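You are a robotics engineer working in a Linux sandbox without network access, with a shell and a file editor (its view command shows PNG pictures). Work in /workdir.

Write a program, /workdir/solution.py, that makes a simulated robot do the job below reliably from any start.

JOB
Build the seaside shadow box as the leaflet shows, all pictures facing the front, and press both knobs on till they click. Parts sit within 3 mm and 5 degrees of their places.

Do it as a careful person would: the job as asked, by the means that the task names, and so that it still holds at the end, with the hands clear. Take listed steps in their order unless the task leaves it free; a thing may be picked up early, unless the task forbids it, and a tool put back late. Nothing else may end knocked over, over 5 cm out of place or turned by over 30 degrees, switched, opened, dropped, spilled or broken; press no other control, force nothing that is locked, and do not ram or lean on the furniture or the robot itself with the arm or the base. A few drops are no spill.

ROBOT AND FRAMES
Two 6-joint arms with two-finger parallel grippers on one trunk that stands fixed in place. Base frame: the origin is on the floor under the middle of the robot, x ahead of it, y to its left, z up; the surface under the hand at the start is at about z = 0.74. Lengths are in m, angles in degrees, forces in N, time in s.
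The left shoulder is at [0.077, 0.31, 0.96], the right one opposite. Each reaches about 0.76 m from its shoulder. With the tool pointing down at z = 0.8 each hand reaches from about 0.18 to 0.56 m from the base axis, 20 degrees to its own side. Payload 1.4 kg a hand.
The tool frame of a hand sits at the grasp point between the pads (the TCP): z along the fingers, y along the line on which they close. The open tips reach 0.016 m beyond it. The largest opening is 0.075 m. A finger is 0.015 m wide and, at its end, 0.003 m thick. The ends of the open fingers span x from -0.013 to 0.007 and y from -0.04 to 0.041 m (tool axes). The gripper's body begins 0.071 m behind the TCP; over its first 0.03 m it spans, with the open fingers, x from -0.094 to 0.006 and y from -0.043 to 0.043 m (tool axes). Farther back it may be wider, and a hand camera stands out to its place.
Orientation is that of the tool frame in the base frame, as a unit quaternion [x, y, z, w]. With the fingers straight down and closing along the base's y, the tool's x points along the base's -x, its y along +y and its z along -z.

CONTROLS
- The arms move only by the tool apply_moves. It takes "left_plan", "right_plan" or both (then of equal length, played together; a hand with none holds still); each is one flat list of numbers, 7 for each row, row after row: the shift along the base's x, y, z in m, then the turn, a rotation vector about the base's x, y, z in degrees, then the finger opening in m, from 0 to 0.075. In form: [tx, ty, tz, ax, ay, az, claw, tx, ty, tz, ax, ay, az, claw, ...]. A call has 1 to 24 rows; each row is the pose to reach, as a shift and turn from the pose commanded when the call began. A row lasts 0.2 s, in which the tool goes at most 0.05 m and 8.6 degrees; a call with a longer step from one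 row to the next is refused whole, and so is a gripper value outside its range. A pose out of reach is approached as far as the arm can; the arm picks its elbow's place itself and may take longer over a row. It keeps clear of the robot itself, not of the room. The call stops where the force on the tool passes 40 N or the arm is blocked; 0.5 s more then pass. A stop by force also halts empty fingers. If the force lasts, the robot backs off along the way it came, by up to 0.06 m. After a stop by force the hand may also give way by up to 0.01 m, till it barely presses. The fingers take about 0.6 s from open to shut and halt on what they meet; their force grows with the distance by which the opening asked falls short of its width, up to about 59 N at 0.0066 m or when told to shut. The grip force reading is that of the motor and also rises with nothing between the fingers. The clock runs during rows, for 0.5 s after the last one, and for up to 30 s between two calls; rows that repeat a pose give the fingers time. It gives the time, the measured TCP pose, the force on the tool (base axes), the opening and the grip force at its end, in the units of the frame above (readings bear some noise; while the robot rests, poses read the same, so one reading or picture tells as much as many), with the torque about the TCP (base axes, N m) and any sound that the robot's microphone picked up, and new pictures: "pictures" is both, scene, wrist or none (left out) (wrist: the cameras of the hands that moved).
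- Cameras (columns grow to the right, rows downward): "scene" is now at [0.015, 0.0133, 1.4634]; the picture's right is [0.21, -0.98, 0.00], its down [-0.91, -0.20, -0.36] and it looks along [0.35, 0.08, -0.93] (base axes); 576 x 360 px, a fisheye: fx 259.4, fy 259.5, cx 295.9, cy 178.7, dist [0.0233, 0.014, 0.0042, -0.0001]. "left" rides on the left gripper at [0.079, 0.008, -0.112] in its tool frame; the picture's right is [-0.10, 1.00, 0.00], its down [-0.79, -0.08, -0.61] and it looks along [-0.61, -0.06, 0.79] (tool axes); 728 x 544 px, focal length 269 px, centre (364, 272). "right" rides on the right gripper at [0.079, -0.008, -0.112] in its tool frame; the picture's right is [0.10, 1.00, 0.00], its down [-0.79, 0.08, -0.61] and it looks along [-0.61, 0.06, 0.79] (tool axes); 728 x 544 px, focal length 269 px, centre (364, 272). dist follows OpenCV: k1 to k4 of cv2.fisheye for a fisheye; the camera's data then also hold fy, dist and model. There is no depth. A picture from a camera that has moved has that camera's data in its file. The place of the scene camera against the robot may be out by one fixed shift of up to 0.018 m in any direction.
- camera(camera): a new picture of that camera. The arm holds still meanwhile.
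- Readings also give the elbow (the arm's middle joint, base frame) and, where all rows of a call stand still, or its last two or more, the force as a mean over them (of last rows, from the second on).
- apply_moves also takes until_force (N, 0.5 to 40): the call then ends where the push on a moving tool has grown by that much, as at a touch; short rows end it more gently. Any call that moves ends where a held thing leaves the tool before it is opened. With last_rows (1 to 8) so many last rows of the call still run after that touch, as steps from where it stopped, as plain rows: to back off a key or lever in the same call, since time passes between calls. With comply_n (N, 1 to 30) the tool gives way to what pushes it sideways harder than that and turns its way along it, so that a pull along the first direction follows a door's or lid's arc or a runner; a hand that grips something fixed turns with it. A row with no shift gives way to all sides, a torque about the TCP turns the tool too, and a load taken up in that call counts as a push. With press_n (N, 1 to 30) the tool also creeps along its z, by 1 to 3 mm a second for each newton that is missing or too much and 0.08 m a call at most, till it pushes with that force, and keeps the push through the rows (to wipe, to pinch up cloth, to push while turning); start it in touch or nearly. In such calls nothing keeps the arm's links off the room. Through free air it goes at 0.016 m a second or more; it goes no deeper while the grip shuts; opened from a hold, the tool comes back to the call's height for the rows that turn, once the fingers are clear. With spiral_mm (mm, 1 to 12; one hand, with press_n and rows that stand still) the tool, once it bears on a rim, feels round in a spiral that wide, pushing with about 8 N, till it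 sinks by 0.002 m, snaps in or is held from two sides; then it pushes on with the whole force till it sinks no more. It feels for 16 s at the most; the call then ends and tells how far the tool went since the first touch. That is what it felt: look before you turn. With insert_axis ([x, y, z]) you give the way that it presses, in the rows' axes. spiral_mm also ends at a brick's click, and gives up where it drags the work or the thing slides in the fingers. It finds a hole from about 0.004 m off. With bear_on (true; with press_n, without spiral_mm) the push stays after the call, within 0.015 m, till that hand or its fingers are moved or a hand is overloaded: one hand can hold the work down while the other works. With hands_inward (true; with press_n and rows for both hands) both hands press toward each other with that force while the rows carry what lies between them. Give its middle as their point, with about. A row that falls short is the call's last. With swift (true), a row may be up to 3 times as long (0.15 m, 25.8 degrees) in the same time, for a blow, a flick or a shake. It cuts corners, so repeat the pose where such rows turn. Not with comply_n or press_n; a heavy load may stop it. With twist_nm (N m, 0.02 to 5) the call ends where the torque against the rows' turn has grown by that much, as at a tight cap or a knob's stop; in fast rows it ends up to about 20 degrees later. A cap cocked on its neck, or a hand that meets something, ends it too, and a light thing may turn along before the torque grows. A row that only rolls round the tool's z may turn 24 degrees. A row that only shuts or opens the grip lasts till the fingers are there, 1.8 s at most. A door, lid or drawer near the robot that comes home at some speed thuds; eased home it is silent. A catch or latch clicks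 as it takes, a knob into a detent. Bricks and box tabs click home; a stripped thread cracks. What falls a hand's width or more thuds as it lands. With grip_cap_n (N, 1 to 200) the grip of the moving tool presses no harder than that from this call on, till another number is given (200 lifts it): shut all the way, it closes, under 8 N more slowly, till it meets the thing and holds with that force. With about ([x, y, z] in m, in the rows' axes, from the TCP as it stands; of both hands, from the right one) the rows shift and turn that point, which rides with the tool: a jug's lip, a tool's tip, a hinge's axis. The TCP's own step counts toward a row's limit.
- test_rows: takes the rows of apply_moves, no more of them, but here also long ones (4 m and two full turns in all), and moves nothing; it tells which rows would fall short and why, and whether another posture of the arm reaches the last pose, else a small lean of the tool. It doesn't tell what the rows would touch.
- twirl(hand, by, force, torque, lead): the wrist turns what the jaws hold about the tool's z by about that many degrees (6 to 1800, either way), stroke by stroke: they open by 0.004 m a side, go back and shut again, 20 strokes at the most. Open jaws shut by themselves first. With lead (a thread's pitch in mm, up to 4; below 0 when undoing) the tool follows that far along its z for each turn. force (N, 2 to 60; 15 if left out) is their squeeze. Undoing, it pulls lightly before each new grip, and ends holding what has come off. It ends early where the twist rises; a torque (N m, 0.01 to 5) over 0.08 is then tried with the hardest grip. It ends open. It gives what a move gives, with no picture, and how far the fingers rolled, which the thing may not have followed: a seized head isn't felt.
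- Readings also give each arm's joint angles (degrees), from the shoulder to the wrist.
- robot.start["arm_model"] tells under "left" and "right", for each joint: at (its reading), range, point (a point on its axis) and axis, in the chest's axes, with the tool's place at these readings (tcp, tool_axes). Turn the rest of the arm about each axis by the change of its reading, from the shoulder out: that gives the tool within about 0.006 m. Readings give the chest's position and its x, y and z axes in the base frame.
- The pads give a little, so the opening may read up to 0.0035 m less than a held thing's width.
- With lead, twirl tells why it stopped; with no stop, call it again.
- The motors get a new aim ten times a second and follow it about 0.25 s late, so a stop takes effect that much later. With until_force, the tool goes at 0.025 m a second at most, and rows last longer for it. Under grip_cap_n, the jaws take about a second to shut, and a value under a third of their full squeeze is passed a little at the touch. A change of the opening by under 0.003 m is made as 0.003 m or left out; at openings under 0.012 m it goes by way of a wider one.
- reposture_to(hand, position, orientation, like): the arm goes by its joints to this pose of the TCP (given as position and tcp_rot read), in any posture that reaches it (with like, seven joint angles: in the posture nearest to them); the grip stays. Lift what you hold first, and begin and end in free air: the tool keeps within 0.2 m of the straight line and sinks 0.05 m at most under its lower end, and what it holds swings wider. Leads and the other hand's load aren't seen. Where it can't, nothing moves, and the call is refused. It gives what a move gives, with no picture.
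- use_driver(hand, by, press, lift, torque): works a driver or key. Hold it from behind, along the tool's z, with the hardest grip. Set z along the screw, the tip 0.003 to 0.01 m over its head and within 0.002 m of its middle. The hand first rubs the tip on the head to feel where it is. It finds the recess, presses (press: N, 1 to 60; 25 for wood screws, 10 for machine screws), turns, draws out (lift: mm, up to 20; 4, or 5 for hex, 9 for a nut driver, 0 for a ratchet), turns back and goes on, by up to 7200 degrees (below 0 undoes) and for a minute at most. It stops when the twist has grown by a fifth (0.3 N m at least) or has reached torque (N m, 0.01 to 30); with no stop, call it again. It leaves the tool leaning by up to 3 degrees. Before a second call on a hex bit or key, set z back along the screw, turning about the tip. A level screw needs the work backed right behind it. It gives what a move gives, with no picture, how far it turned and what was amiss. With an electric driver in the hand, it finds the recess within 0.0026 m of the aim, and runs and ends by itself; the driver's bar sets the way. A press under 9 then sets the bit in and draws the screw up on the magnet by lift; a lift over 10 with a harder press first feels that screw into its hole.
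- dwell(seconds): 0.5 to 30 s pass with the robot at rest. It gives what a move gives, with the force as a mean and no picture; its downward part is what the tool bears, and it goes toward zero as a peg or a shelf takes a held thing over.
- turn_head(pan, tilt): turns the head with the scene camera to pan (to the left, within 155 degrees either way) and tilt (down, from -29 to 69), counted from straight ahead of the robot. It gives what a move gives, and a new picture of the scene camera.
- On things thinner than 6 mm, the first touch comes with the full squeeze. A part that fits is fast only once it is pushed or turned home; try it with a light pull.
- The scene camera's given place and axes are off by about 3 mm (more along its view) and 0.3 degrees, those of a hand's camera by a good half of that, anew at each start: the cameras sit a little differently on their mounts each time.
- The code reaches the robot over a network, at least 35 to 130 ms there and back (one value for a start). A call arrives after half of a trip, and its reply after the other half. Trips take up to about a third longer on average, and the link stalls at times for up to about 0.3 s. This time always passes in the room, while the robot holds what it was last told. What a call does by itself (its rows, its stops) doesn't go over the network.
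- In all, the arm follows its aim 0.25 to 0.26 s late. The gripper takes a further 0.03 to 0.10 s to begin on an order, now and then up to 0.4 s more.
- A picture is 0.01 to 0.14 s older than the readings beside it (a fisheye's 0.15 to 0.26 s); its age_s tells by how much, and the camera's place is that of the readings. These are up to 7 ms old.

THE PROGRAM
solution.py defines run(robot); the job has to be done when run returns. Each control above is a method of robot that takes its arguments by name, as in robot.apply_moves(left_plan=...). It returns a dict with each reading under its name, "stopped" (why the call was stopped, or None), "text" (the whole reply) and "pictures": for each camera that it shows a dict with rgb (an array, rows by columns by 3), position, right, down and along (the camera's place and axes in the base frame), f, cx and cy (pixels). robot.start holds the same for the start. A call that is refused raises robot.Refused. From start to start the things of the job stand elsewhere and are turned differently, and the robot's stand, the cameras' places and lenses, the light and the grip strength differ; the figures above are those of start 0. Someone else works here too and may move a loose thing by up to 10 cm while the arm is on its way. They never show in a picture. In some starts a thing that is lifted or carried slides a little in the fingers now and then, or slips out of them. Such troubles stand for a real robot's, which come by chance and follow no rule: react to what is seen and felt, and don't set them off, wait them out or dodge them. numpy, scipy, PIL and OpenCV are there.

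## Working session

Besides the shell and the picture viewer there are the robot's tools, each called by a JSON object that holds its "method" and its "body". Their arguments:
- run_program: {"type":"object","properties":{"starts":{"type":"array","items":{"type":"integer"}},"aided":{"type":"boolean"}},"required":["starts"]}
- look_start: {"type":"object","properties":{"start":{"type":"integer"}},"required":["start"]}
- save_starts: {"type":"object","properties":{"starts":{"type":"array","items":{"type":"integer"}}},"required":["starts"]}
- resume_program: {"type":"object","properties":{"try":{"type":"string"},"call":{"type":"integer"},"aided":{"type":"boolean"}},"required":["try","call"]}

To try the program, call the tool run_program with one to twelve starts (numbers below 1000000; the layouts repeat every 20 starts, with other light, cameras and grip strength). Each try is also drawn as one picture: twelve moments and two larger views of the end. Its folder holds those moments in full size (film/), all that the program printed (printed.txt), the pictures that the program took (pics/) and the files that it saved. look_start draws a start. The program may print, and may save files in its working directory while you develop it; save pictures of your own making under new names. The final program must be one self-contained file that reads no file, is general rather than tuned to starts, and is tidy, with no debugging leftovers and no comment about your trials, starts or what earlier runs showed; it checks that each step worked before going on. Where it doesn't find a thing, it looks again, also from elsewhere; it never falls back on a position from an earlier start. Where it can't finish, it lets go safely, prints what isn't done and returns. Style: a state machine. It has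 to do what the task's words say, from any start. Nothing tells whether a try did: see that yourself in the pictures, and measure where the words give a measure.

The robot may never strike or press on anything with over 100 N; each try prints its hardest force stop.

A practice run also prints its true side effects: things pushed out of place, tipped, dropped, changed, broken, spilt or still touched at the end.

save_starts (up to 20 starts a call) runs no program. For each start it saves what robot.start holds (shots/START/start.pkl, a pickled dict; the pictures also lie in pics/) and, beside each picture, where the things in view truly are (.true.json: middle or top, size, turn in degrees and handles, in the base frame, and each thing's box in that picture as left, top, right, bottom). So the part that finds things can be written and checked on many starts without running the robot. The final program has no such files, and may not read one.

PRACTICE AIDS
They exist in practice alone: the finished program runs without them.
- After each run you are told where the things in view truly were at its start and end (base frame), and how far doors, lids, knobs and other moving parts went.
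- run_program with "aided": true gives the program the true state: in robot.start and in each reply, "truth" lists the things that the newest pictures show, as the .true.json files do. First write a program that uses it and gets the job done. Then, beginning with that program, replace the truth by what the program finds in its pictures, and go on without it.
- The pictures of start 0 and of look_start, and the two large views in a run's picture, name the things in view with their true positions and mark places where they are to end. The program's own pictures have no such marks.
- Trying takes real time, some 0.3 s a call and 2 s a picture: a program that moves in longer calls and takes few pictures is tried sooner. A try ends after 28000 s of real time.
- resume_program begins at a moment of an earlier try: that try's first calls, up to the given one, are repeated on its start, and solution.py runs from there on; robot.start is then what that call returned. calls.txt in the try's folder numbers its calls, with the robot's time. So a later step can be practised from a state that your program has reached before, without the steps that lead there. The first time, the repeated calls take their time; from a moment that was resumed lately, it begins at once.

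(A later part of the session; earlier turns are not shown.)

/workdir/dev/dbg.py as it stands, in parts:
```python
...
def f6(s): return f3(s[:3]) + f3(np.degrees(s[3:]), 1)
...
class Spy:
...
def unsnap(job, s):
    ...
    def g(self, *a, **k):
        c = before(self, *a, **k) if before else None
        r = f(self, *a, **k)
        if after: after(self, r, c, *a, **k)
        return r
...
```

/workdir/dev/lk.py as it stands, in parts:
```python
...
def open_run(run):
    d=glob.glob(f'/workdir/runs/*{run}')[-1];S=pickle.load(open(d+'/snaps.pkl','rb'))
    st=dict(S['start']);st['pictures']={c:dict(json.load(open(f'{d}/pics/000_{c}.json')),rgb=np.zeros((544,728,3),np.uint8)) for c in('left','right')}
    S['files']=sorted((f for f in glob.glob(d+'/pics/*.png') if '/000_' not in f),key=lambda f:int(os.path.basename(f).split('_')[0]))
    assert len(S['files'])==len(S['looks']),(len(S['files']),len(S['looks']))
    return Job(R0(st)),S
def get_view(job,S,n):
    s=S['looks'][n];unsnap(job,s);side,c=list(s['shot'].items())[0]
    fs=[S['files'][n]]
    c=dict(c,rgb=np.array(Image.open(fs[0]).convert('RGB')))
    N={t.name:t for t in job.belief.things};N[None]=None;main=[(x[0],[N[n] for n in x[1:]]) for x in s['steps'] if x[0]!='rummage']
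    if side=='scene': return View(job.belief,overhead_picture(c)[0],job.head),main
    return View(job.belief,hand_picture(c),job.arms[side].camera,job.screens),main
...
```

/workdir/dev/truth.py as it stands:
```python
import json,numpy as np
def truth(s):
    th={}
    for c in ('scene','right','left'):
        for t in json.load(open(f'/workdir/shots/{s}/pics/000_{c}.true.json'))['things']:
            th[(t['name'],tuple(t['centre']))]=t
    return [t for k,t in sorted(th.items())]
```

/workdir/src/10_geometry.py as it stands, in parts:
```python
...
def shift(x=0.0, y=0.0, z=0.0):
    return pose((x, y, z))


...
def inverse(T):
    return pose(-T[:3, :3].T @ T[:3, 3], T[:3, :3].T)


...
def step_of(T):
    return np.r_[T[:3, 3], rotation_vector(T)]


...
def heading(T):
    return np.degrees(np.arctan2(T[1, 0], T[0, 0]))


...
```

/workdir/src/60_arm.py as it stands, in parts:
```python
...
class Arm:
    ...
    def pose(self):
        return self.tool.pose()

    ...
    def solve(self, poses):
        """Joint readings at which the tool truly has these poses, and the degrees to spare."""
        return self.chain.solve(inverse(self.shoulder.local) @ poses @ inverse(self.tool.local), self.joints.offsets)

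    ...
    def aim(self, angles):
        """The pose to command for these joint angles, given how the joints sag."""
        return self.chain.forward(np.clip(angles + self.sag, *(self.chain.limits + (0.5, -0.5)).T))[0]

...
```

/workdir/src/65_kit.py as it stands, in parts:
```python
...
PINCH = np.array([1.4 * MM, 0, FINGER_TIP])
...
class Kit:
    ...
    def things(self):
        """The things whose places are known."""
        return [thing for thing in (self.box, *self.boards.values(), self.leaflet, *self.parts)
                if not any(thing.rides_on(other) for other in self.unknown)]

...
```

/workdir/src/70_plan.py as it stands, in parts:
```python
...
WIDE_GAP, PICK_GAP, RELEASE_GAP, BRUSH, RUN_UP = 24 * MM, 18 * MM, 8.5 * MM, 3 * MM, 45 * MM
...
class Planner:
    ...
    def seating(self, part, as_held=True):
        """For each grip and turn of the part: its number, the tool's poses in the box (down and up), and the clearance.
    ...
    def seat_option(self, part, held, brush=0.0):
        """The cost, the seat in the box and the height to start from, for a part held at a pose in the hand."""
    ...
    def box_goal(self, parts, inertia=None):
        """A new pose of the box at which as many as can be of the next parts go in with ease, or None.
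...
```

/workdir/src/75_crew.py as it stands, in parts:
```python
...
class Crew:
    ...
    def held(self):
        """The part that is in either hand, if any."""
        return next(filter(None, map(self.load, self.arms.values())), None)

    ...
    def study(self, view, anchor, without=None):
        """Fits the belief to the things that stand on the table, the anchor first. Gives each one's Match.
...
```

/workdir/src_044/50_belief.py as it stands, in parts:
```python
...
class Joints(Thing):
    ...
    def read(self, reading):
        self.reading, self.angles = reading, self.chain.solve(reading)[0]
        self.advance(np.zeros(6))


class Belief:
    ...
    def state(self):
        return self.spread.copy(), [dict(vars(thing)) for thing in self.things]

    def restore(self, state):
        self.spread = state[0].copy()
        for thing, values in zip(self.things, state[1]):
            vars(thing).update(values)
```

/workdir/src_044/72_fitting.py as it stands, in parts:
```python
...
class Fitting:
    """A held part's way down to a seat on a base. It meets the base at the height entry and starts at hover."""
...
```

```bash
cd /workdir; grep -n "put_back" -B12 -A25 runs/045_start226/log.txt | cut -c1-200 | head -90
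```

```text
497- 356  731     salvage ('left', '(0 0 79)', 'z(0.00 0.00 -1.00)', 'clasp', None, 'skew 12', 'open 0.026') 1s
498- 358  739   reach left (0.502 0.218 0.791) (0.5 1.1 -0.5)(-0.1 -0.1 0.2) q (26 43 142 -72 116 -75) off (-0.4 0.6 -0.6 4.6 -0.8 -2.6) w26.0
499- 359  741   look#102L cutout board  500:0.75:0.75 d3.1 (0.7 -0.7 -0.4)(-0.1 0.1 0.3) err(4 -1 -1) y0.3 t0/0 
500- 359  741     spot right side panel 500:0.96 d4.1 (-0.5 0.5 2.2)(0.6 0.5 0.0) err(3 -1 -0) y0.6 t77/104 => (-314.5 158.7 -5.1)(76.8 2.1 2.1)
501- 359  741   settle 0 (1.1 -0.3 2.0)(0.4 0.7 0.3) -> (1.1 -0.3 2.0)(0.4 0.7 0.3)
502- 360  743   glide (-0.6 -2.3 -0.4)(-0.4 0.4 -0.2) w26.0 F(-0.9 0.6 1.2) T(-0.02 -0.04 0.04)
503- 361  745   look#103L cutout board  500:0.35:0.35/500:0.71:0.71 d2.1 (-1.6 1.1 -1.3)(0.7 0.2 0.3) err(5 -1 -1) y0.2 t0/0 
504- 361  745     spot right side panel 500:0.93 d1.2 (-0.1 -0.8 -0.1)(-0.6 -0.1 0.2) err(3 -1 -0) y0.6 t76/104 => (-314.6 158.6 -5.7)(76.3 1.9 2.1)
505- 362  746   settle 1 (-2.9 -2.4 -2.9)(-0.3 0.7 -0.1) -> (0.8 -0.5 -1.3)(0.5 0.8 0.0)
506- 363  747   jaws 3.0 (-1.0 9.1 1.2)(-2.0 -0.1 -0.1) F(0.0 0.0 0.8) T(0.07 -0.07 -0.01)
507- 364  750   glide (0.4 0.6 -0.5)(0.1 -0.2 0.2) w2.9 F(1.3 -0.7 -2.7) T(0.02 -0.02 0.01)
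508- 364  750 STATE make_way right side panel 
509: 364  750 STATE put_back right side panel 
510- 366  757    TEXT ['stopped in row 21 (left hand): the force on the tool passed its limit at 40 N (the readings are from after the stop); the commanded pose is now the measured one']
511- 367  758 TROUBLE the left arm was stopped: stopped in row 21 (left hand): the force on the tool passed its limit at 40 N (the readings are from after the stop); the commanded pose is now the meas
512- 367  758 STATE recover right side panel 
513- 368  759   jaws 2.9 (0.1 0.0 -0.1)(0.0 -0.0 -0.0) F(4.7 -1.5 -0.3) T(0.02 0.03 0.05)
514- 369  760   jaws 33.8 (-0.0 0.2 0.0)(-0.1 -0.1 0.0) F(-0.2 0.2 -0.0) T(-0.03 0.01 0.01)
515- 369  760 STATE survey right side panel 
516- 371  766   reach left (0.186 0.480 0.990) (-0.3 2.9 -9.4)(-1.3 0.4 0.0) q (-57 -5 104 76 92 0) off (-0.3 0.6 -0.6 4.6 -0.9 -2.5) w2.9
517- 372  768 STATE make_way right side panel 
518: 372  768 STATE put_back right side panel 
519- 374  774    TEXT ['stopped in row 15 (left hand): the force on the tool passed its limit at 40 N (the readings are from after the stop); the commanded pose is now the measured one']
520- 375  775 TROUBLE the left arm was stopped: stopped in row 15 (left hand): the force on the tool passed its limit at 40 N (the readings are from after the stop); the commanded pose is now the meas
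521- 375  775 STATE recover right side panel 
522- 376  776   jaws 2.9 (-0.0 -0.0 -0.0)(0.1 -0.1 0.1) F(5.3 -0.8 -0.0) T(0.01 0.01 0.00)
523- 377  776   jaws 33.8 (-0.0 0.2 0.0)(-0.0 -0.0 -0.1) F(-0.2 0.1 -0.2) T(0.02 -0.03 0.01)
524- 377  776 STATE survey right side panel 
525- 379  782   reach left (0.186 0.480 0.990) (1.4 1.7 -8.2)(-0.8 0.5 0.3) q (-57 -5 105 75 92 -1) off (-0.3 0.6 -0.6 4.6 -0.9 -2.5) w2.9
526- 380  785 STATE make_way right side panel 
527: 380  785 STATE put_back right side panel 
528- 382  792    TEXT ['stopped in row 16 (left hand): the force on the tool passed its limit at 40 N (the readings are from after the stop); the commanded pose is now the measured one']
529- 383  793 TROUBLE the left arm was stopped: stopped in row 16 (left hand): the force on the tool passed its limit at 40 N (the readings are from after the stop); the commanded pose is now the meas
530- 383  793 STATE recover right side panel 
531- 384  794   jaws 2.9 (0.0 -0.0 0.1)(-0.0 0.0 -0.0) F(-17.4 3.6 -4.1) T(0.00 -0.12 0.00)
532- 385  795   jaws 33.8 (-0.1 0.2 -0.1)(0.0 -0.0 -0.0) F(-0.1 0.0 -0.2) T(-0.02 0.00 0.01)
533- 385  795 STATE survey right side panel 
534- 388  804   reach left (0.186 0.480 0.990) (1.7 4.1 -10.4)(-1.2 0.0 -0.1) q (-57 -5 104 76 92 1) off (-0.3 0.6 -0.6 4.6 -0.9 -2.5) w2.9
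535- 389  806 STATE make_way right side panel 
536: 389  806 STATE put_back right side panel 
537- 391  812    TEXT ['stopped in row 13 (left hand): the force on the tool passed its limit at 40 N (the readings are from after the stop); the commanded pose is now the measured one']
538- 392  813 TROUBLE the left arm was stopped: stopped in row 13 (left hand): the force on the tool passed its limit at 40 N (the readings are from after the stop); the commanded pose is now the meas
539- 392  813 STATE recover right side panel 
540- 393  814   jaws 2.9 (0.1 0.0 -0.1)(0.0 -0.0 -0.0) F(6.1 -1.1 0.2) T(0.04 0.05 -0.01)
541- 394  815   jaws 33.8 (-0.1 0.1 -0.1)(0.0 -0.0 -0.0) F(-0.3 0.1 -0.4) T(0.01 0.00 0.03)
542- 394  815 STATE survey right side panel 
543- 396  821   reach left (0.186 0.480 0.990) (4.2 1.9 -16.9)(-1.5 0.0 -0.1) q (-57 -5 103 78 92 0) off (-0.3 0.6 -0.6 4.6 -0.9 -2.5) w2.9
544- 397  822 STATE make_way right side panel 
545: 397  822 STATE put_back right side panel 
546- 399  829    TEXT ['stopped in row 15 (left hand): the force on the tool passed its limit at 40 N (the readings are from after the stop); the commanded pose is now the measured one']
547- 400  829 TROUBLE the left arm was stopped: stopped in row 15 (left hand): the force on the tool passed its limit at 40 N (the readings are from after the stop); the commanded pose is now the meas
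548- 400  829 STATE recover right side panel 
549- 401  831   jaws 2.9 (0.1 0.0 -0.1)(0.0 -0.0 -0.0) F(6.3 -1.3 0.1) T(0.04 0.02 -0.03)
550- 402  832   jaws 33.8 (0.1 -0.4 -0.2)(-0.0 0.0 0.0) F(-0.4 0.2 -0.0) T(-0.01 -0.02 0.03)
551: 402  832 STATE put_back right side panel 
552- 403  833    TEXT ['stopped in row 8 (left hand): the force on the tool passed its limit at 40 N (the readings are from after the stop); the commanded pose is now the measured one']
553- 404  834 TROUBLE the left arm was stopped: stopped in row 8 (left hand): the force on the tool passed its limit at 40 N (the readings are from after the stop); the commanded pose is now the measu
554- 404  834 STATE recover right side panel 
555- 405  835   jaws 2.9 (-0.1 0.0 -0.2)(-0.0 0.0 0.0) F(7.1 -1.5 -0.5) T(0.06 0.02 0.02)
556- 406  836   jaws 33.8 (0.0 0.0 -0.1)(-0.0 0.0 -0.0) F(-0.3 0.2 -0.1) T(0.02 0.01 -0.02)
557: 406  836 STATE put_back right side panel 
558- 408  841    TEXT ['stopped in row 7 (left hand): the force on the tool passed its limit at 40 N (the readings are from after the stop); the commanded pose is now the measured one']
559- 409  842 TROUBLE the left arm was stopped: stopped in row 7 (left hand): the force on the tool passed its limit at 40 N (the readings are from after the stop); the commanded pose is now the measu
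560- 409  842 GIVEUP right side panel {'name': 'striped side panel', 'centre': [0.348, 0.063, 0.753], 'size': [0.1, 0.004, 0.09], 'yaw': -163.0, 'tilt': 93, 'foot_top_z': [0.74, 0.766]}
561- 409  842 STATE give_up right side panel 
562- 410  843   jaws 15.0 (-1.4 3.0 -5.2)(-0.9 -0.4 -0.0) F(3.9 -1.0 -0.1) T(0.02 0.03 -0.02)
563- 413  848   reach left (0.186 0.480 0.990) (7.4 3.4 -19.0)(-1.6 0.2 0.3) q (-57 -6 103 78 93 0) off (-0.3 0.6 -0.6 4.6 -0.9 -2.5) w15.0
564- 413  848 STATE pick sky x0 lean-45 yaw180
565- 415  852   reach right (0.587 -0.399 0.865) (1.1 -3.6 4.4)(-0.4 -0.2 -0.2) q (-2 61 43 68 132 85) off (0.0 -0.5 0.1 3.1 2.2 -0.9) w27.8
566- 416  854   look#108R panel board  500:0.77:0.75 d4.2 (1.9 1.7 2.0)(-0.0 0.1 -0.5) err(5 -6 -1) y-0.1 t0/0 
567- 417  854   settle 1 (4.3 -1.7 6.5)(-0.5 -0.1 -0.6) -> (1.3 0.5 0.1)(0.1 -0.2 -0.1)
568- 418  855   glide (-0.1 -0.3 2.9)(0.3 -0.1 -0.1) w27.8 F(4.4 0.9 0.5) T(0.03 0.03 -0.04)
569- 419  856   look#109R panel board  500:0.74:0.72 d1.5 (-0.1 -0.8 1.1)(-0.1 -0.1 -0.3) err(4 -6 -1) y-0.2 t0/0 
570- 425  859   settle 6 (0.4 -0.7 2.7)(0.3 -0.1 -0.4) -> (-0.2 0.8 1.7)(0.0 0.0 -0.2)
571- 426  860   jaws 3.0 (-0.9 0.5 -0.6)(-0.1 -0.0 0.2) F(4.5 0.5 -0.0) T(0.02 -0.03 -0.03)
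572- 427  862   glide (0.1 1.4 -1.2)(0.2 -0.1 0.2) w3.0 F(-4.8 -0.3 -2.1) T(-0.01 -0.07 0.05)
573- 427  862 STATE carry sky 
574- 429  866    TEXT ['heard: thud']
575- 430  867 DROP sky share 0.53 (0.525 -0.154 0.874)
576- 430  867 TROUBLE injected drop
577- 430  867 STATE recover sky 
578- 431  867   jaws 15.0 (0.5 0.1 -0.0)(0.0 0.0 -0.1) F(0.8 0.5 0.3) T(0.02 -0.01 -0.01)
579- 432  868   jaws 0.0 (0.2 0.3 0.3)(-0.0 -0.1 0.0) F(1.9 1.0 0.4) T(0.04 -0.01 -0.05)
580- 433  869   jaws 12.0 (-0.2 0.1 -0.2)(-0.0 0.0 0.2) F(3.1 2.0 0.6) T(-0.04 -0.02 -0.01)
581- 433  869 STATE survey sky 
582- 435  872   reach right (0.186 -0.480 0.990) (1.3 -1.2 -1.3)(-0.1 0.1 0.2) q (-58 -3 105 76 88 -2) off (0.1 -0.2 -0.1 3.1 2.2 -1.0) w12.0
```

```bash
cd /workdir; for d in runs/045_start*; do echo == $d; grep -E "DROP|salvage|RECOVERED|GIVEUP|STATE hand_over|STATE make_way|STATE put_back|TROUBLE" $d/log.txt | grep -v "injected" | cut -c1-150 | awk '{ $1=""; $2=""; print }' | uniq -c | head -40; done 2>&1 | cut -c1-170 | grep -v "cannot be gripped" | grep -v "force on the tool" | head -150
```

```text
== runs/045_start223
      1   DROP left side panel share 0.29 (0.455 0.140 0.834)
      1   salvage ('left', '(0 0 79)', 'z(0.00 0.00 -1.00)', 'clasp', None, 'skew 22', 'open 0.022') 2s
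      1   STATE make_way left side panel
      1   RECOVERED left side panel err(9 -4 -1) y-0.0 t1/0
      1   DROP right side panel share 0.21 (0.461 0.209 0.821)
      1   salvage ('right', '(-25 0 81)', 'z(-0.34 0.00 -0.94)', 'clasp', None, 'skew 12', 'open 0.026') 1s
      1   RECOVERED right side panel err(11 -3 -1) y-0.1 t0/180
      1   DROP sky share 0.56 (0.456 -0.222 0.842)
      1   salvage None 1s
      1   GIVEUP sky {'name': 'sky panel', 'centre': [0.408, -0.254, 0.747], 'size': [0.152, 0.004, 0.09], 'yaw': -93.0, 'tilt': 90, 'foot_top_z': [0.
      1   DROP pane share 0.72 (0.313 -0.117 0.895)
      1   TROUBLE the dropped pane is not in sight
      1   GIVEUP pane {'name': 'clear pane', 'centre': [0.307, -0.052, 0.828], 'size': [0.152, 0.004, 0.09], 'yaw': -165.0, 'tilt': 90, 'foot_top_z':
== runs/045_start224
      1   DROP left side panel share 0.82 (0.454 0.141 0.874)
      1   salvage None 1s
      1   GIVEUP left side panel {'name': 'striped side panel', 'centre': [0.465, 0.172, 0.747], 'size': [0.1, 0.004, 0.09], 'yaw': -27.0, 'tilt': 86,
      1   DROP right side panel share 0.39 (0.517 0.218 0.845)
      1   salvage ('left', '(13 0 79)', 'z(0.00 0.00 -1.00)', 'clasp', None, 'skew 12', 'open 0.020') 1s
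      1   STATE make_way right side panel
      1   RECOVERED right side panel err(-1 -6 -1) y-0.5 t0/180
      1   DROP sky share 0.57 (0.471 -0.050 0.870)
      1   salvage ('right', '(0 0 68)', 'z(-0.26 0.00 -0.97)', 'clasp', None, 'skew 0', 'open 0.024') 8s
      1   STATE make_way sky
      1   RECOVERED sky err(-0 -6 -1) y-0.2 t1/0
      1   DROP pane share 0.84 (0.291 0.055 0.906)
      1   TROUBLE the dropped pane is not in sight
      1   GIVEUP pane None
== runs/045_start225
      1   DROP left side panel share 0.18 (0.469 0.188 0.806)
      1   RECOVERED left side panel err(3 1 0) y0.3 t1/0
      1   DROP right side panel share 0.31 (0.435 0.302 0.877)
      1   salvage ('left', '(-41 0 78)', 'z(0.94 0.00 0.34)', 'clasp', 0.004, 'skew 22', 'open 0.017') 1s
      1   STATE hand_over right side panel
      1   RECOVERED right side panel err(3 2 -0) y0.5 t0/180
      1   DROP sky share 0.65 (0.427 -0.154 0.887)
      1   salvage ('right', '(65 0 45)', 'z(-1.00 0.00 -0.00)', 'clasp', 0.004, 'skew 22', 'open 0.014') 1s
      1   STATE hand_over sky
      1   STATE make_way sky
      1   RECOVERED sky err(3 1 -1) y0.1 t0/0
      1   DROP pane share 0.80 (0.339 -0.122 0.867)
      1   salvage ('left', '(0 0 81)', 'z(0.34 0.00 -0.94)', 'clasp', None, 'skew 32', 'open 0.025') 2s
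      2   TROUBLE the pane does not sit right
      3   TROUBLE the fingers closed to 0.0 mm on the box
== runs/045_start226
      1   DROP left side panel share 0.79 (0.398 -0.049 0.884)
      1   salvage None 3s
      1   GIVEUP left side panel {'name': 'striped side panel', 'centre': [0.348, 0.063, 0.753], 'size': [0.1, 0.004, 0.09], 'yaw': -163.0, 'tilt': 93
      1   DROP right side panel share 0.37 (0.563 0.128 0.828)
      1   salvage ('left', '(0 0 79)', 'z(0.00 0.00 -1.00)', 'clasp', None, 'skew 12', 'open 0.026') 1s
      1   STATE make_way right side panel
      1   STATE put_back right side panel
      1   STATE make_way right side panel
      1   STATE put_back right side panel
      1   STATE make_way right side panel
      1   STATE put_back right side panel
      1   STATE make_way right side panel
      1   STATE put_back right side panel
      1   STATE make_way right side panel
      1   STATE put_back right side panel
      1   STATE put_back right side panel
      1   STATE put_back right side panel
      1   GIVEUP right side panel {'name': 'striped side panel', 'centre': [0.348, 0.063, 0.753], 'size': [0.1, 0.004, 0.09], 'yaw': -163.0, 'tilt': 9
      1   DROP sky share 0.53 (0.525 -0.154 0.874)
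      1   salvage None 2s
      1   GIVEUP sky {'name': 'sky panel', 'centre': [0.573, -0.15, 0.742], 'size': [0.152, 0.004, 0.09], 'yaw': -51.0, 'tilt': 90, 'foot_top_z': [0.7
      1   DROP pane share 0.51 (0.495 -0.269 0.849)
      1   salvage None 1s
      1   GIVEUP pane {'name': 'clear pane', 'centre': [0.535, -0.254, 0.747], 'size': [0.152, 0.004, 0.09], 'yaw': -50.0, 'tilt': 92, 'foot_top_z': [
== runs/045_start227
      1   DROP left side panel share 0.74 (0.308 -0.009 0.905)
      1   TROUBLE the dropped left side panel is not in sight
      1   GIVEUP left side panel {'name': 'striped side panel', 'centre': [0.307, 0.081, 0.787], 'size': [0.1, 0.004, 0.09], 'yaw': -19.0, 'tilt': 84,
      1   DROP right side panel share 0.42 (0.416 0.229 0.848)
      1   salvage ('left', '(25 0 79)', 'z(0.00 0.00 -1.00)', 'clasp', None, 'skew 22', 'open 0.028') 2s
      1   STATE make_way right side panel
      1   RECOVERED right side panel err(-0 -1 -1) y0.1 t0/180
      1   DROP sky share 0.41 (0.388 -0.195 0.859)
      1   salvage None 1s
      1   GIVEUP sky {'name': 'sky panel', 'centre': [0.413, -0.165, 0.746], 'size': [0.152, 0.004, 0.09], 'yaw': -33.0, 'tilt': 92, 'foot_top_z': [0.
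      1   DROP pane share 0.35 (0.377 -0.277 0.878)
      1   salvage ('right', '(0 0 11)', 'z(-0.00 0.00 1.00)', 'clasp', 0.004, 'skew 22', 'open 0.022') 2s
      1   STATE hand_over pane
      1   RECOVERED pane err(-1 -1 -1) y0.2 t0/0
== runs/045_start228
      1   DROP left side panel share 0.11 (0.519 0.257 0.801)
      1   RECOVERED left side panel err(2 -3 -0) y-0.2 t0/0
      1   DROP right side panel share 0.22 (0.491 0.381 0.824)
      1   salvage ('left', '(0 0 79)', 'z(0.00 0.00 -1.00)', 'clasp', None, 'skew 22', 'open 0.022') 1s
      1   STATE make_way right side panel
      1   RECOVERED right side panel err(2 -2 -1) y-0.0 t0/0
      1   DROP sky share 0.65 (0.411 -0.145 0.883)
      1   salvage ('left', '(0 0 68)', 'z(-0.26 0.00 -0.97)', 'clasp', None, 'skew 0', 'open 0.024') 10s
      1   STATE make_way sky
      1   TROUBLE the sky does not sit right
      1   RECOVERED sky err(0 -3 0) y-0.9 t0/0
      1   DROP pane share 0.46 (0.451 -0.105 0.860)
      1   salvage ('left', '(-65 0 34)', 'z(1.00 0.00 -0.00)', 'clasp', 0.004, 'skew 22', 'open 0.028') 2s
      1   STATE hand_over pane
      1   RECOVERED pane err(-0 -2 -0) y0.1 t0/0
== runs/045_start229
      1   DROP left side panel share 0.36 (0.512 0.228 0.821)
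      1   salvage ('left', '(-25 0 81)', 'z(0.34 0.00 -0.94)', 'clasp', None, 'skew 32', 'open 0.017') 2s
      1   RECOVERED left side panel err(6 0 0) y-0.0 t1/180
      1   DROP right side panel share 0.63 (0.477 0.093 0.866)
      1   salvage None 0s
      1   GIVEUP right side panel {'name': 'striped side panel', 'centre': [0.518, 0.08, 0.742], 'size': [0.1, 0.004, 0.09], 'yaw': -153.0, 'tilt': 90
      1   DROP sky share 0.38 (0.530 -0.243 0.846)
      1   salvage ('right', '(43 0 79)', 'z(0.00 0.00 -1.00)', 'clasp', None, 'skew 0', 'open 0.024') 7s
      1   TROUBLE the fingers closed to 14.1 mm on the sky
      1   salvage ('right', '(-15 0 67)', 'z(0.00 0.00 -1.00)', 'clasp', None, 'skew 0', 'open 0.024') 10s
      1   TROUBLE the sky is not in sight
      1   salvage ('left', '(-67 0 56)', 'z(0.94 0.00 -0.34)', 'clasp', 0.004, 'skew 0', 'open 0.024') 13s
      1   STATE hand_over sky
      1   RECOVERED sky err(6 -1 0) y-0.1 t1/0
      1   DROP pane share 0.60 (0.427 -0.087 0.874)
      1   salvage None 0s
      1   GIVEUP pane {'name': 'clear pane', 'centre': [0.497, -0.07, 0.742], 'size': [0.152, 0.004, 0.09], 'yaw': -113.0, 'tilt': 90, 'foot_top_z': [
== runs/045_start230
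      1   DROP left side panel share 0.75 (0.334 0.008 0.877)
      1   salvage ('left', '(-38 0 8)', 'z(0.64 0.00 0.77)', 'clasp', 0.004, 'skew 22', 'open 0.015') 1s
      1   STATE hand_over left side panel
      1   RECOVERED left side panel err(0 6 0) y-0.4 t0/180
      1   DROP right side panel share 0.29 (0.499 0.244 0.781)
      1   salvage ('right', '(41 0 67)', 'z(-0.94 0.00 0.34)', 'clasp', 0.004, 'skew 32', 'open 0.017') 0s
      1   STATE hand_over right side panel
      1   RECOVERED right side panel err(0 6 0) y-0.1 t1/0
      1   DROP sky share 0.70 (0.424 -0.037 0.918)
      1   salvage None 1s
      1   GIVEUP sky {'name': 'sky panel', 'centre': [0.472, 0.046, 0.748], 'size': [0.152, 0.004, 0.09], 'yaw': -16.0, 'tilt': 85, 'foot_top_z': [0.7
      1   DROP pane share 0.25 (0.506 -0.374 0.808)
      1   salvage ('right', '(-67 0 34)', 'z(0.94 0.00 0.34)', 'clasp', 0.004, 'skew 22', 'open 0.017') 1s
      1   STATE hand_over pane
      1   RECOVERED pane err(-0 6 0) y-0.3 t0/0
```

```bash
cd /workdir; cat dev/sv.py dev/load.py; sed -n 1,40p runs/045_start226/calls.txt | head -5; grep -E "^ *36[4-7]" runs/045_start226/calls.txt | cut -c1-400
```

```text
"""usage: sv.py BATCH : plans the salvage anew at each logged retrieve state"""
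exec(open('/workdir/dev/lk.py').read().split("if __name__")[0])
import time, multiprocessing as mp
def one(c):
    d,k=c;job,S=open_run(d);unsnap(job,S['states'][k]);p=job.todo[0];t0=time.time();n=[0];m=job.plan.meeting
    def mm(*a): n[0]+=1;return m(*a)
    job.plan.meeting=mm;r=job.plan.salvage(p)
    print(d[-3:],S['states'][k]['call'],'%-16s'%p.name,f3(apply(p.pose(),p.middle),1,3),'yaw%.0f tilt%.0f'%(heading(p.pose()),tilt(p.pose())),'z',f3(np.sort(apply(p.pose(),p.mesh.corners)[:,2])[[0,-1]],1,3),'->',r and (r[0].side,f3(apply(r[1].grip,PINCH),1000,0),'z'+f3(r[1].grip[:3,2],1,2),r[1].clasp,'skew %.0f'%np.degrees(np.arctan(r[1].droop)),'open %.3f'%r[2]),'meetings',n[0],'%.0fs'%(time.time()-t0),flush=True)
if __name__=='__main__':
    cs=[];cv2.setNumThreads(1)
    for d in sorted(glob.glob('runs/%s_start*'%sys.argv[1])):
        S=pickle.load(open(d+'/snaps.pkl','rb'));seen=set()
        for k,s in enumerate(S['states']):
            if s['state']=='retrieve' and s['todo'][0] not in seen: seen.add(s['todo'][0]);cs.append((d.split('/')[1],k))
    with mp.Pool(2) as P: P.map(one,cs,1)
import sys,pickle,time,glob,os
sys.path.insert(0,'/workdir');sys.path.insert(0,'/workdir/dev')
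for f in sorted(glob.glob('/workdir/src/*.py')): exec(compile(open(f).read(),f,'exec'))
from mont import mont,zoom
from truth import truth
np.set_printoptions(precision=2,suppress=True,linewidth=200)
def overlay(P,cam,items,s=1):
    lens=P.lens.scaled(s);col,own,near=render(items,cam,lens,2)
    im=cv2.resize(P.rgb,(lens.width,lens.height),interpolation=cv2.INTER_CUBIC)
    e=cv2.Canny(col,30,60)>0;im[e]=(im[e]*0.35+np.array([0,255,0])*0.65).astype(np.uint8);return im
def shot(s): return pickle.load(open(f'/workdir/shots/{s}/start.pkl','rb'))
1 4.4 s apply_moves
2 9.2 s apply_moves
3 10.6 s turn_head
4 19.8 s apply_moves
5 20.6 s apply_moves
364 819.1 s apply_moves
365 824.5 s apply_moves
366 829.2 s apply_moves
367 830.9 s dwell
```

```bash
cd /workdir; cat > /tmp/t226.py <<'E'
exec(open('/workdir/dev/lk.py').read().split("if __name__")[0])
job,S=open_run('045_start226')
s=next(s for s in S['states'] if s['state']=='put_back');unsnap(job,s)
p=job.held();arm=job.arms[p.side]
print(p.name,'local',f6(step_of(shift(*-PINCH)@p.local@job.grip@shift(*PINCH))))
f=Fitting(arm,p,p.board,p.holder,p.depth,p.depth+0.03);g=shift(z=0.004)@f.aim(f.hover)
print(g.round(3),arm.solve(g), arm.joints.angles)
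print('seatings',len(job.plan.seating(p)),[round(o[2],4) for o in job.plan.seating(p)], job.plan.seat_option(p,p.local,BRUSH)[0])
for t in p.turns: print(arm.solve(job.kit.box.pose()@p.seat@t@inverse(p.local)))
print(job.kit.box.pose()[:3,3],heading(job.kit.box.pose()))
print(job.plan.box_goal(job.todo))
E
python3 /tmp/t226.py
```

```text
right side panel local (0.3 -0.0 -0.0)(0.2 0.9 -0.0)
[[-0.04  1.    0.01  0.57]
 [ 1.    0.04 -0.02  0.21]
 [-0.02  0.01 -1.    0.89]
 [ 0.    0.    0.    1.  ]] (array([ 14.99,  66.92,  20.94,  86.86,  90.45, -70.57]), np.float64(-3.4611519340546835)) [ 22.66  34.34 135.54 -58.45 113.25 -76.96]
seatings 2 [np.float64(0.018), np.float64(0.0242)] inf
(array([ 41.51,  74.91,  14.38,  86.76,  90.79, 133.65]), np.float64(-15.653835370642469))
(array([ 48.12,  76.28,  14.38,  83.98,  90.84, -39.74]), np.float64(-53.07864993501825))
[ 0.39 -0.09  0.74] -0.07805870566856518
None
```

```bash
cd /workdir; cat dev/lk.py | head -40; sed -n 1,60p src/55_view.py
```

```text
"""usage: lk.py RUN LOOK[,LOOK..] [crop x0,y0,x1,y1] : picture beside overlay after refit"""
exec(open('/workdir/dev/load.py').read())
import json
from PIL import Image
_d=open('/workdir/dev/dbg.py').read()
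exec(_d[_d.index('def f3'):_d.index('TNAME')]);exec(_d[_d.index('def unsnap'):_d.index('def wrap_method')])
class R0:
    def __init__(s,start): s.start=start
def open_run(run):
    d=glob.glob(f'/workdir/runs/*{run}')[-1];S=pickle.load(open(d+'/snaps.pkl','rb'))
    st=dict(S['start']);st['pictures']={c:dict(json.load(open(f'{d}/pics/000_{c}.json')),rgb=np.zeros((544,728,3),np.uint8)) for c in('left','right')}
    S['files']=sorted((f for f in glob.glob(d+'/pics/*.png') if '/000_' not in f),key=lambda f:int(os.path.basename(f).split('_')[0]))
    assert len(S['files'])==len(S['looks']),(len(S['files']),len(S['looks']))
    return Job(R0(st)),S
def get_view(job,S,n):
    s=S['looks'][n];unsnap(job,s);side,c=list(s['shot'].items())[0]
    fs=[S['files'][n]]
    c=dict(c,rgb=np.array(Image.open(fs[0]).convert('RGB')))
    N={t.name:t for t in job.belief.things};N[None]=None;main=[(x[0],[N[n] for n in x[1:]]) for x in s['steps'] if x[0]!='rummage']
    if side=='scene': return View(job.belief,overhead_picture(c)[0],job.head),main
    return View(job.belief,hand_picture(c),job.arms[side].camera,job.screens),main
if __name__=='__main__':
    job,S=open_run(sys.argv[1]);rows=[]
    box=[int(x) for x in sys.argv[3].split(',')] if len(sys.argv)>3 else [200,130,530,420]
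    for n in map(int,sys.argv[2].split(',')):
        v,main=get_view(job,S,n);m=[getattr(job,f)(v,*a) for f,a in main];print(n,[vars(x) if isinstance(x,Match) else x for x in m])
        k=min(10,760/(box[2]-box[0]));o=overlay(v.picture,v.camera.pose(),[t.item() for t in job.kit.things()]+v.screens(),k)
        raw=cv2.resize(v.picture.rgb,o.shape[1::-1],interpolation=cv2.INTER_CUBIC);sl=np.s_[int(box[1]*k):int(box[3]*k),int(box[0]*k):int(box[2]*k)]
        rows.append(np.hstack([raw[sl],o[sl]]))
    Image.fromarray(np.vstack(rows)).save('/workdir/v/a.png')
# ---------------------------------------------------------------------------
# Seeing: fitting the belief to one picture, and searching it for a thing
# ---------------------------------------------------------------------------
class Match:
    """How well a thing's edges lay on a picture: the number of points, and the share that agreed."""

    def __init__(self, agreement=()):
        self.agreement, self.count = agreement, len(agreement)
        self.share = float(np.mean(agreement)) if self.count else 0.0
        self.seen = self.count >= 10 and self.share >= 0.4
        self.clear = self.seen and self.share >= 0.55
        self.missing = self.count >= 20 and not self.seen


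def pooled(matches):
    return Match(np.concatenate([match.agreement for match in matches]))


def overall(matches):
    """The share of all the matched things' points that agreed."""
    return pooled(matches.values()).share


def witnessed(matches, thing):
    """A thing's Match. If it lies in deep shadow, the things that ride on it may tell better that it is there."""
    together = pooled([match for other, match in matches.items() if other.rides_on(thing)])
    return together if together.share > matches[thing].share and matches[thing].share > 0.15 else matches[thing]


class View:
    """One picture, the camera that took it, and a function that lists the items that may hide parts of it."""

    def __init__(self, belief, picture, camera, screens=list):
        self.belief, self.picture, self.camera, self.screens, self.fields = belief, picture, camera, screens, {}
        self.explained, self.ground = [], None

    def corners(self, thing):
        """Some of the thing's corners that lie in the picture, in the camera's frame."""
        lens, corners = self.picture.lens, thing.mesh.packed().corners
        points = apply(inverse(self.camera.pose()) @ thing.pose(), corners[::1 + len(corners) // 60])
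        pixels = lens.project(points)
        return points[(points[:, 2] > 0.03) & (pixels >= 0).all(1) & (pixels < (lens.width, lens.height)).all(1)]

    def doubt(self, thing):
        """How many pixels the thing may be off in the picture (one standard deviation)."""
        points, moves = self.corners(thing), self.belief.slopes_from(self.camera, thing)
        if not len(points):
            return 0.0
        spread = moves @ self.belief.spread @ moves.T
        rows = [pixel_slopes(points, axis, self.picture.lens.f) for axis in np.eye(2)]
        return np.sqrt(max(((slopes @ spread) * slopes).sum(1).mean() for slopes in rows))

    def field(self, shrink):
        """The directions of the picture's edges, damped where they are explained, and the nearness of the screens."""
        if shrink not in self.fields:
            lens, real = self.picture.level(shrink)
            screening = cv2.dilate(render(self.screens(), self.camera.pose(), lens, 1)[2], disc_kernel(2))
            drawn = direction_field(features(render(self.explained, self.camera.pose(), lens, 1)[0]))
            damping = 1 - 0.85 * cv2.dilate(np.linalg.norm(drawn, axis=2), disc_kernel(1))
            self.fields[shrink] = np.dstack([direction_field(real) * damping[..., None], screening])
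```

```bash
cd /workdir; cat > /tmp/rv.py <<'E'
exec(open('/workdir/dev/lk.py').read().split("if __name__")[0])
import multiprocessing as mp
def one(d):
    job,S=open_run(d)
    for n,s in enumerate(S['looks']):
        if sum(x[0]=='fit_lean' for x in s['steps'])>=7:
            v,main=get_view(job,S,n);out=[]
            for f,a in main:
                r=getattr(job,f)(v,*a)
                if f=='fit_lean':
                    if r is None:
                        b=job.belief.state();m=v.study([a[0]],[t for t in job.kit.things() if t is not a[0]],0)[a[0]];job.belief.restore(b)
                        out.append('%s!%d:%.2f'%(a[0].name[:5],m.count,m.share))
                    else: out.append('%d:%.2f'%(r.count,r.share))
            print(d[-3:],n,' '.join(out),flush=True)
if __name__=='__main__':
    cv2.setNumThreads(1)
    with mp.Pool(2) as P: P.map(one,[d.split('/')[1] for d in sorted(glob.glob('runs/042_start*'))],1)
E
timeout 560 python3 /tmp/rv.py
```

```text
201 94 341:0.86 185:0.73 167:0.92 301:0.92 130:0.96 112:0.98 298:0.88
200 91 284:0.99 133:0.87 114:1.00 403:0.93 293:0.94 274:0.99 420:0.96
200 124 385:0.93 263:0.87 229:0.91 439:0.88 424:0.79 296:0.96 471:0.90
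201 130 278:0.99 179:0.90 149:0.99 467:0.94 346:0.81 325:1.00 448:0.94
202 93 310:0.99 93:0.81 126:0.96 341:0.98 239:0.92 203:0.94 398:0.95
203 92 349:0.94 192:0.85 178:0.92 300:0.96 131:0.95 100:1.00 273:0.95
202 126 444:0.97 249:0.88 202:0.94 500:0.95 369:0.80 328:0.98 452:0.94
203 125 273:0.96 188:0.92 150:0.96 467:0.97 357:0.80 302:1.00 429:0.93
204 91 388:0.92 280:0.99 205:0.81 500:0.98 335:0.92 258:0.90 300:0.88
205 92 407:0.92 258:0.74 127:0.93 300:0.81 185:0.98 116:0.96 224:0.97
204 124 401:0.75 274:0.95 178:0.95 442:0.89 480:0.76 287:0.94 426:0.85
205 125 367:0.94 233:0.83 167:0.64 423:0.83 252:0.93 183:0.72 211:0.94
207 90 286:1.00 136:0.99 117:0.97 395:0.88 287:0.90 258:0.93 414:0.97
208 91 455:0.84 329:0.96 150:0.80 500:0.81 301:0.79 224:0.96 456:0.98
208 124 355:0.76 207:0.69 168:0.79 422:0.81 256:0.93 165:0.83 216:0.79
207 123 388:0.81 258:0.90 231:0.95 439:0.91 438:0.86 315:0.97 464:0.93
209 97 362:0.84 232:0.69 126:0.77 265:0.85 187:0.90 118:0.75 262:0.93
210 92 485:0.92 220:0.85 198:0.79 495:0.90 263:0.91 178:0.85 221:0.79
209 130 410:0.90 280:0.99 188:0.94 450:1.00 476:0.93 273:0.99 472:0.96
210 136 359:0.96 220:0.94 165:0.76 423:0.98 262:0.97 174:0.99 229:0.99
211 95 366:0.93 235:0.71 125:0.89 301:0.87 188:0.95 78:0.95 283:0.95
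```

```bash
cd /workdir; ls runs | sed 's/_start.*//' | uniq -c | tail -22 | tr '\n' ' '; echo; grep -H -E "Trouble|Not done" runs/0[23]*/printed.txt runs/04[0-2]*/printed.txt | grep -E "slipped|not seen|Not done" | cut -c1-170 | tail -60
```

```text
      8 024       1 025       8 026      12 027       1 028       1 029       1 030       1 031       1 032      12 033       1 034      12 035       1 036       1 037       1 038      12 039      12 040       3 041      12 042       8 043       3 044       8 045 
runs/021_start4/printed.txt:Not done: surf, beach huts, boat, wave, pier, lighthouse, big wheel, left side panel, right side panel, sky, pane, top frame, front knob, back
runs/021_start9/printed.txt:Not done: front knob, back knob.
runs/022_start9/printed.txt:Not done: pier, lighthouse, big wheel, left side panel, right side panel, sky, pane, top frame, front knob, back knob.
runs/024_start11/printed.txt:Not done: surf, beach huts, boat, wave, pier, lighthouse, big wheel, left side panel, right side panel, sky, pane, top frame, front knob, bac
runs/024_start13/printed.txt:Trouble: the pane is not seen in its place.
runs/024_start13/printed.txt:Not done: the big wheel still leans in its socket.
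runs/024_start16/printed.txt:Not done: surf, beach huts, boat, wave, pier, lighthouse, big wheel, left side panel, right side panel, sky, pane, top frame, front knob, bac
runs/024_start17/printed.txt:Not done: pane, top frame, front knob, back knob.
runs/024_start18/printed.txt:Not done: sky, pane, top frame, front knob, back knob.
runs/026_start19/printed.txt:Trouble: the front knob is not seen in its place.
runs/026_start19/printed.txt:Not done: front knob, back knob.
runs/026_start29/printed.txt:Trouble: the front knob is not seen in its place.
runs/026_start29/printed.txt:Not done: front knob, back knob.
runs/026_start37/printed.txt:Trouble: the big wheel is not seen in its place.
runs/026_start38/printed.txt:Trouble: the back knob is not seen in its place.
runs/026_start38/printed.txt:Not done: back knob.
runs/027_start44/printed.txt:Not done: top frame, front knob, back knob.
runs/027_start47/printed.txt:Not done: the big wheel still leans in its socket.
runs/027_start49/printed.txt:Not done: the big wheel still leans in its socket.
runs/035_start51/printed.txt:Not done: the big wheel still leans in its socket.
runs/035_start65/printed.txt:Not done: the big wheel still leans in its socket.
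runs/040_start104/printed.txt:Not done: lighthouse, big wheel, left side panel, right side panel, sky, pane, top frame, front knob, back knob.
runs/042_start206/printed.txt:Not done: lighthouse, big wheel, left side panel, right side panel, sky, pane, top frame, front knob, back knob.
runs/042_start211/printed.txt:Not done: sky, pane, top frame, front knob, back knob.
```

```bash
cd /workdir; grep -n "def knob_mesh" -A14 src/40_parts.py; grep -n "def hand_probes" -B32 -A22 src/40_parts.py; grep -n "def red_spots" -A25 src/55_view.py
```

```text
209:def knob_mesh():
210-    return Mesh().drum(0, 0, (0, 14.3), (9, 9), RED, False).drum(0, 0, (14.3, 17), (9, 6.6), (195, 52, 54))
211-
212-
213-def leaflet_mesh():
214-    """The leaflet on its easel, with its title and pictures as plain patches."""
215-    patches = [(rectangle(-182, -20, 272, 284), (130, 128, 126)), (rectangle(-143, -58, 18, 80), (140, 112, 95)),
216-               (rectangle(52, 148, 14, 80), (155, 118, 70))]
217-    patches += [(rectangle(x - 29, x + 29, z, z + 46), (178, 170, 160))
218-                for x in (-150, -50, 50, 150) for z in (102, 186)]
219-    sheet = plate([(rectangle(-210, 210, 0, 297), WHITE)], patches, WHITE, WHITE)
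220-    return Mesh().add(sheet, turn("x", -30) @ shift(y=2 * MM)).block((-210, 210), (6, 185), (0, 4), WHITE)
221-
222-
223-# ---------------------------------------------------------------------------
242-
243-
244-def finger_mesh():
245-    mesh, rings = Mesh(), finger_rings(FINGER_PROFILE[:, 0])
246-    for lower, upper in zip(rings, rings[1:]):
247-        mesh.loft(lower, upper, (50, 50, 52))
248-    mesh.shades = [1.0] * len(mesh.shades)
249-    return mesh
250-
251-
252-FINGER = finger_mesh()
253-CARRIAGE = Mesh().block((-94, 8), (-28, 29), (-72, -53), CHARCOAL)
254-PALM = (Mesh().block((-94, 7), (-50, 50), (-100, -62), CHARCOAL).drum(-44, 0, (-200, -100), (34, 34), CHARCOAL)
255-        .block((69, 89), (-16, 16), (-140, -124), CHARCOAL))
256-
257-
258-def hand_items(T, width):
259-    jaws = T @ shift(y=width / 2), T @ MIRROR @ shift(y=width / 2)
260-    return [(mesh, jaw) for mesh in (FINGER, CARRIAGE) for jaw in jaws] + [(PALM, T)]
261-
262-
263-def finger_probes():
264-    """Points on a finger's outer face, and closely along its far edge, which overhangs what is pinched."""
265-    rings = finger_rings(np.arange(15.7, -62, -7.0))
266-    edge = finger_rings(np.interp(np.linspace(0, 8, 21), range(10), FINGER_PROFILE[:, 0]))
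267-    return np.vstack([rings[:, 2] + share * (rings[:, 3] - rings[:, 2]) for share in (0, 0.33, 0.67)]
268-                     + [edge[:, 0], edge[:, 3], (edge[:, 0] + edge[:, 3])[10:] / 2])
269-
270-
271-FINGER_PROBES = finger_probes()
272-
273-
274:def hand_probes(width):
275-    """Balls (x, y, z, radius in m) that outline the hand with its camera."""
276-    outer = FINGER_PROBES + (0, width / 2 / MM, 0)
277-    fingers = np.c_[np.vstack([outer, outer * (1, -1, 1)]), np.zeros(2 * len(outer))]
278-    body = [(x, y, -74, 12) for x in np.linspace(-82, -5, 6) for y in np.linspace(-36, 36, 5)]
279-    wrist = [(-44, 0, -115, 40), (-44, 0, -165, 45), (20, 0, -122, 8), (45, 0, -120, 8), (82, 0, -117, 22)]
280-    return np.vstack([fingers, body, wrist]) * MM
204:    def red_spots(self, z, diameter):
205-        """The places, on a level, of red patches of about that size."""
206-        rgb = cv2.GaussianBlur(self.picture.rgb, (0, 0), 0.7).astype(np.float32)
207-        red = (rgb[..., 0] > 1.75 * rgb[..., 1] + 8) & (rgb[..., 0] > 1.6 * rgb[..., 2] + 8)
208-        count, _, stats, middles = cv2.connectedComponentsWithStats(red.astype(np.uint8))
209-        if count < 2:
210-            return []
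211-        places, camera = self.on_level(middles[1:], z), self.camera.pose()
212-        across = diameter * self.picture.lens.f / ((places - camera[:3, 3]) @ camera[:3, 2])
213-        fill = stats[1:, cv2.CC_STAT_AREA] / across ** 2
214-        return list(places[(fill > 0.2) & (fill < 2.6)])
215-
216-
```

```bash
cd /workdir; ls runs/042_start200; for d in runs/02[4-9]_* runs/03*_* runs/04[0-2]_*; do t=$(grep -h -E "Trouble" $d/printed.txt 2>/dev/null | sed 's/Trouble: //' | uniq -c | head -3 | tr -s ' ' | tr '\n' '|' | cut -c1-210); [ -n "$t" ] && echo "${d#runs/} $t $(grep -c 'is built' $d/printed.txt)"; done | tail -50
```

```text
calls.txt
film
film.png
log.txt
pics
printed.txt
snaps.pkl
solution.py
024_start11  8 0.0751 is not a number from 0 to 0.075.| 0
024_start13  1 the pane is not seen in its place.| 1 the front knob does not sit right.| 1
024_start16  8 0.0751 is not a number from 0 to 0.075.| 0
024_start17  1 the pane does not go in.| 5 the box is not in sight.| 2 the pane does not go in.| 0
024_start18  6 the box is not in sight.| 2 the panel board is not in sight.| 0
024_start9  2 the fingers closed to 0.0 mm on the lighthouse.| 1
026_start19  1 the front knob is not seen in its place.| 5 the fingers closed to 5.0 mm on the front knob.| 0
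026_start29  1 the front knob is not seen in its place.| 1 the fingers closed to 0.0 mm on the front knob.| 4 the fingers have come down on something by the front knob.| 0
026_start36  1 the right arm was stopped: stopped in row 4 (right hand): the held thing left the tool; the commanded pose is now the measured one.| 1
026_start37  3 the right arm was stopped: out of reach.| 1 there is no clear way back for the hands.| 1 the big wheel is not seen in its place.| 1
026_start38  1 the back knob is not seen in its place.| 1 the fingers closed to 4.8 mm on the back knob.| 4 the fingers closed to 5.1 mm on the back knob.| 0
027_start42  1 the right arm was stopped: stopped in row 6 (right hand): the held thing left the tool; the commanded pose is now the measured one.| 1
027_start44  1 the box is not in sight.| 4 the top frame is not in sight.| 1 the box is not in sight.| 0
027_start45  1 the right arm was stopped: stopped in row 10 (right hand): the held thing left the tool; the commanded pose is now the measured one.| 1
027_start47  1 the box is not in sight.| 1 the right arm was stopped: stopped in row 9 (right hand): the force on the tool passed its limit at 42 N (the readings are from after the stop); the commanded pose is now the meas 1
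027_start59  1 the box is not in sight.| 1
033_start51  1 something is in the way of the big wheel.| 1
035_start74  1 the right arm was stopped: stopped in row 8 (right hand): the held thing left the tool; the commanded pose is now the measured one.| 1
035_start75  1 the right arm was stopped: stopped in row 16 (right hand): the held thing left the tool; the commanded pose is now the measured one.| 1
039_start85  1 the back knob is not in sight.| 1
039_start99  1 the right arm was stopped: stopped in row 8 (right hand): the held thing left the tool; the commanded pose is now the measured one.| 1
040_start104  1 the lighthouse does not sit right.| 5 the fingers closed to 0.0 mm on the lighthouse.| 0
040_start106  1 the box is not in sight.| 1 the surf is not in sight.| 1
041_start106  1 the left arm was stopped: stopped in row 12 (left hand): the force on the tool passed its limit at 40 N (the readings are from after the stop); the commanded pose is now the measured one.| 1
042_start204  1 the right arm was stopped: stopped in row 7 (right hand): the held thing left the tool; the commanded pose is now the measured one.| 1
042_start206  1 the left arm was stopped: stopped in row 4 (left hand): the held thing left the tool; the commanded pose is now the measured one.| 1 not in sight: lighthouse.| 4 the fingers closed to 0.0 mm on the lighthous 0
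042_start209  1 the box is not in sight.| 1
042_start211  1 the right arm was stopped: stopped in row 6 (right hand): the held thing left the tool; the commanded pose is now the measured one.| 5 not in sight: sky.| 0
```

```bash
cd /workdir; for r in 026_start36 027_start42 027_start45 035_start74 035_start75 039_start99 042_start204 042_start206 042_start211; do echo "== $r"; n=$(grep -n "held thing left" runs/$r/log.txt | head -1 | cut -d: -f1); head -$n runs/$r/log.txt | grep -E "STATE|reach|glide" | tail -2 | cut -c1-130; sed -n "${n}p" runs/$r/log.txt | cut -c1-130;  tail -n +$n runs/$r/log.txt | grep -E "seek|thud" | head -2 | cut -c1-130; done
```

```text
== 026_start36
 449 1359   glide (0.1 -0.8 0.5)(0.0 0.0 0.0) w13.2 F(-0.6 0.5 -2.0) T(-0.02 -0.04 0.00)
 449 1359 STATE carry top frame 
 450 1363    TEXT ['stopped in row 4 (right hand): the held thing left the tool; the commanded pose is now the measured one']
 457 1378   seek top frame True (0.355 -0.329 0.755) -93 err(-2 2 -1) y0.1 t0/0
 534 1624   seek box True (0.395 -0.017 0.740) -92 err(-1 4 -1) y-0.0 t0/0
== 027_start42
 519 1409   glide (0.2 -1.1 1.0)(-0.2 -0.1 -0.0) w16.8 F(0.6 -0.3 -2.2) T(-0.03 -0.01 -0.01)
 519 1409 STATE carry back knob 
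 520 1412    TEXT ['stopped in row 6 (right hand): the held thing left the tool; the commanded pose is now the measured one']
 526 1424   seek back knob True (0.310 -0.531 0.747) -0 err(3 -8 -0) y28.0 t0/0
 549 1494   seek box True (0.315 -0.075 0.740) 8 err(2 -3 -1) y-0.2 t0/0
== 027_start45
 471 1432   glide (-0.5 -1.1 -0.7)(-0.2 0.3 0.0) w13.3 F(0.2 -0.1 -0.9) T(0.04 -0.02 -0.01)
 471 1432 STATE carry top frame 
 472 1437    TEXT ['heard: thud', 'stopped in row 10 (right hand): the held thing left the tool; the commanded pose is now the mea
 472 1437    TEXT ['heard: thud', 'stopped in row 10 (right hand): the held thing left the tool; the commanded pose is now the mea
 478 1449   seek top frame True (0.257 -0.329 0.752) -82 err(1 -5 3) y-0.3 t7/8
== 035_start74
 522 1564   glide (-1.4 2.6 -1.9)(0.6 0.3 -0.0) w16.9 F(2.2 -0.7 -0.5) T(0.00 -0.02 -0.04)
 522 1564 STATE carry back knob 
 523 1568    TEXT ['stopped in row 8 (right hand): the held thing left the tool; the commanded pose is now the measured one']
 530 1580   seek back knob True (0.465 -0.537 0.747) 0 err(9 -1 -0) y3.0 t0/0
== 035_start75
 534 1604   glide (0.9 -0.7 3.6)(0.0 -0.1 -0.0) w16.8 F(-0.5 -0.1 -1.8) T(0.00 -0.03 0.01)
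 534 1604 STATE carry back knob 
 535 1609    TEXT ['heard: thud', 'stopped in row 16 (right hand): the held thing left the tool; the commanded pose is now the mea
 535 1609    TEXT ['heard: thud', 'stopped in row 16 (right hand): the held thing left the tool; the commanded pose is now the mea
 542 1623   seek back knob True (0.543 -0.225 0.747) 0 err(-1 -1 -0) y-71.0 t0/0
== 039_start99
 511 1476   glide (0.9 -0.1 0.9)(-0.1 -0.2 -0.0) w13.2 F(-0.5 -0.2 -2.0) T(0.02 -0.01 0.03)
 511 1476 STATE carry top frame 
 512 1481    TEXT ['stopped in row 8 (right hand): the held thing left the tool; the commanded pose is now the measured one']
 519 1494   seek top frame True (0.364 -0.165 0.748) -6 err(3 -3 0) y0.4 t1/0
== 042_start204
 454  944   reach right (0.294 -0.138 0.808) (-0.1 -1.0 -2.2)(-0.0 0.0 0.2) q (41 7 138 15 89 -37) off (0.0 -0.1 0.2 2.9 -0.2 2.2)
 456  947   glide (0.8 0.4 0.9)(-0.0 -0.0 0.2) w38.2 F(0.4 0.5 1.1) T(-0.04 0.02 -0.02)
 459  952    TEXT ['stopped in row 7 (right hand): the held thing left the tool; the commanded pose is now the measured one']
 466  960   seek top frame True (0.302 -0.136 0.752) 74 err(-3 1 1) y-0.9 t6/6
== 042_start206
 219  504   glide (0.1 0.3 0.6)(-0.0 -0.0 0.0) w3.5 F(-0.3 -0.1 -1.5) T(-0.01 -0.02 -0.01)
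 219  504 STATE carry lighthouse 
 221  513    TEXT ['heard: thud', 'stopped in row 4 (left hand): the held thing left the tool; the commanded pose is now the measu
 221  513    TEXT ['heard: thud', 'stopped in row 4 (left hand): the held thing left the tool; the commanded pose is now the measu
== 042_start211
 392  816   reach right (0.419 -0.071 0.965) NO WAY
 394  822   reach left (0.186 0.480 0.990) (-0.6 1.7 -3.1)(0.2 0.5 0.1) q (-60 -3 103 75 87 -1) off (0.3 -0.0 0.1 4.5 2.5 -3.7) w2
 395  824    TEXT ['stopped in row 6 (right hand): the held thing left the tool; the commanded pose is now the measured one']
```

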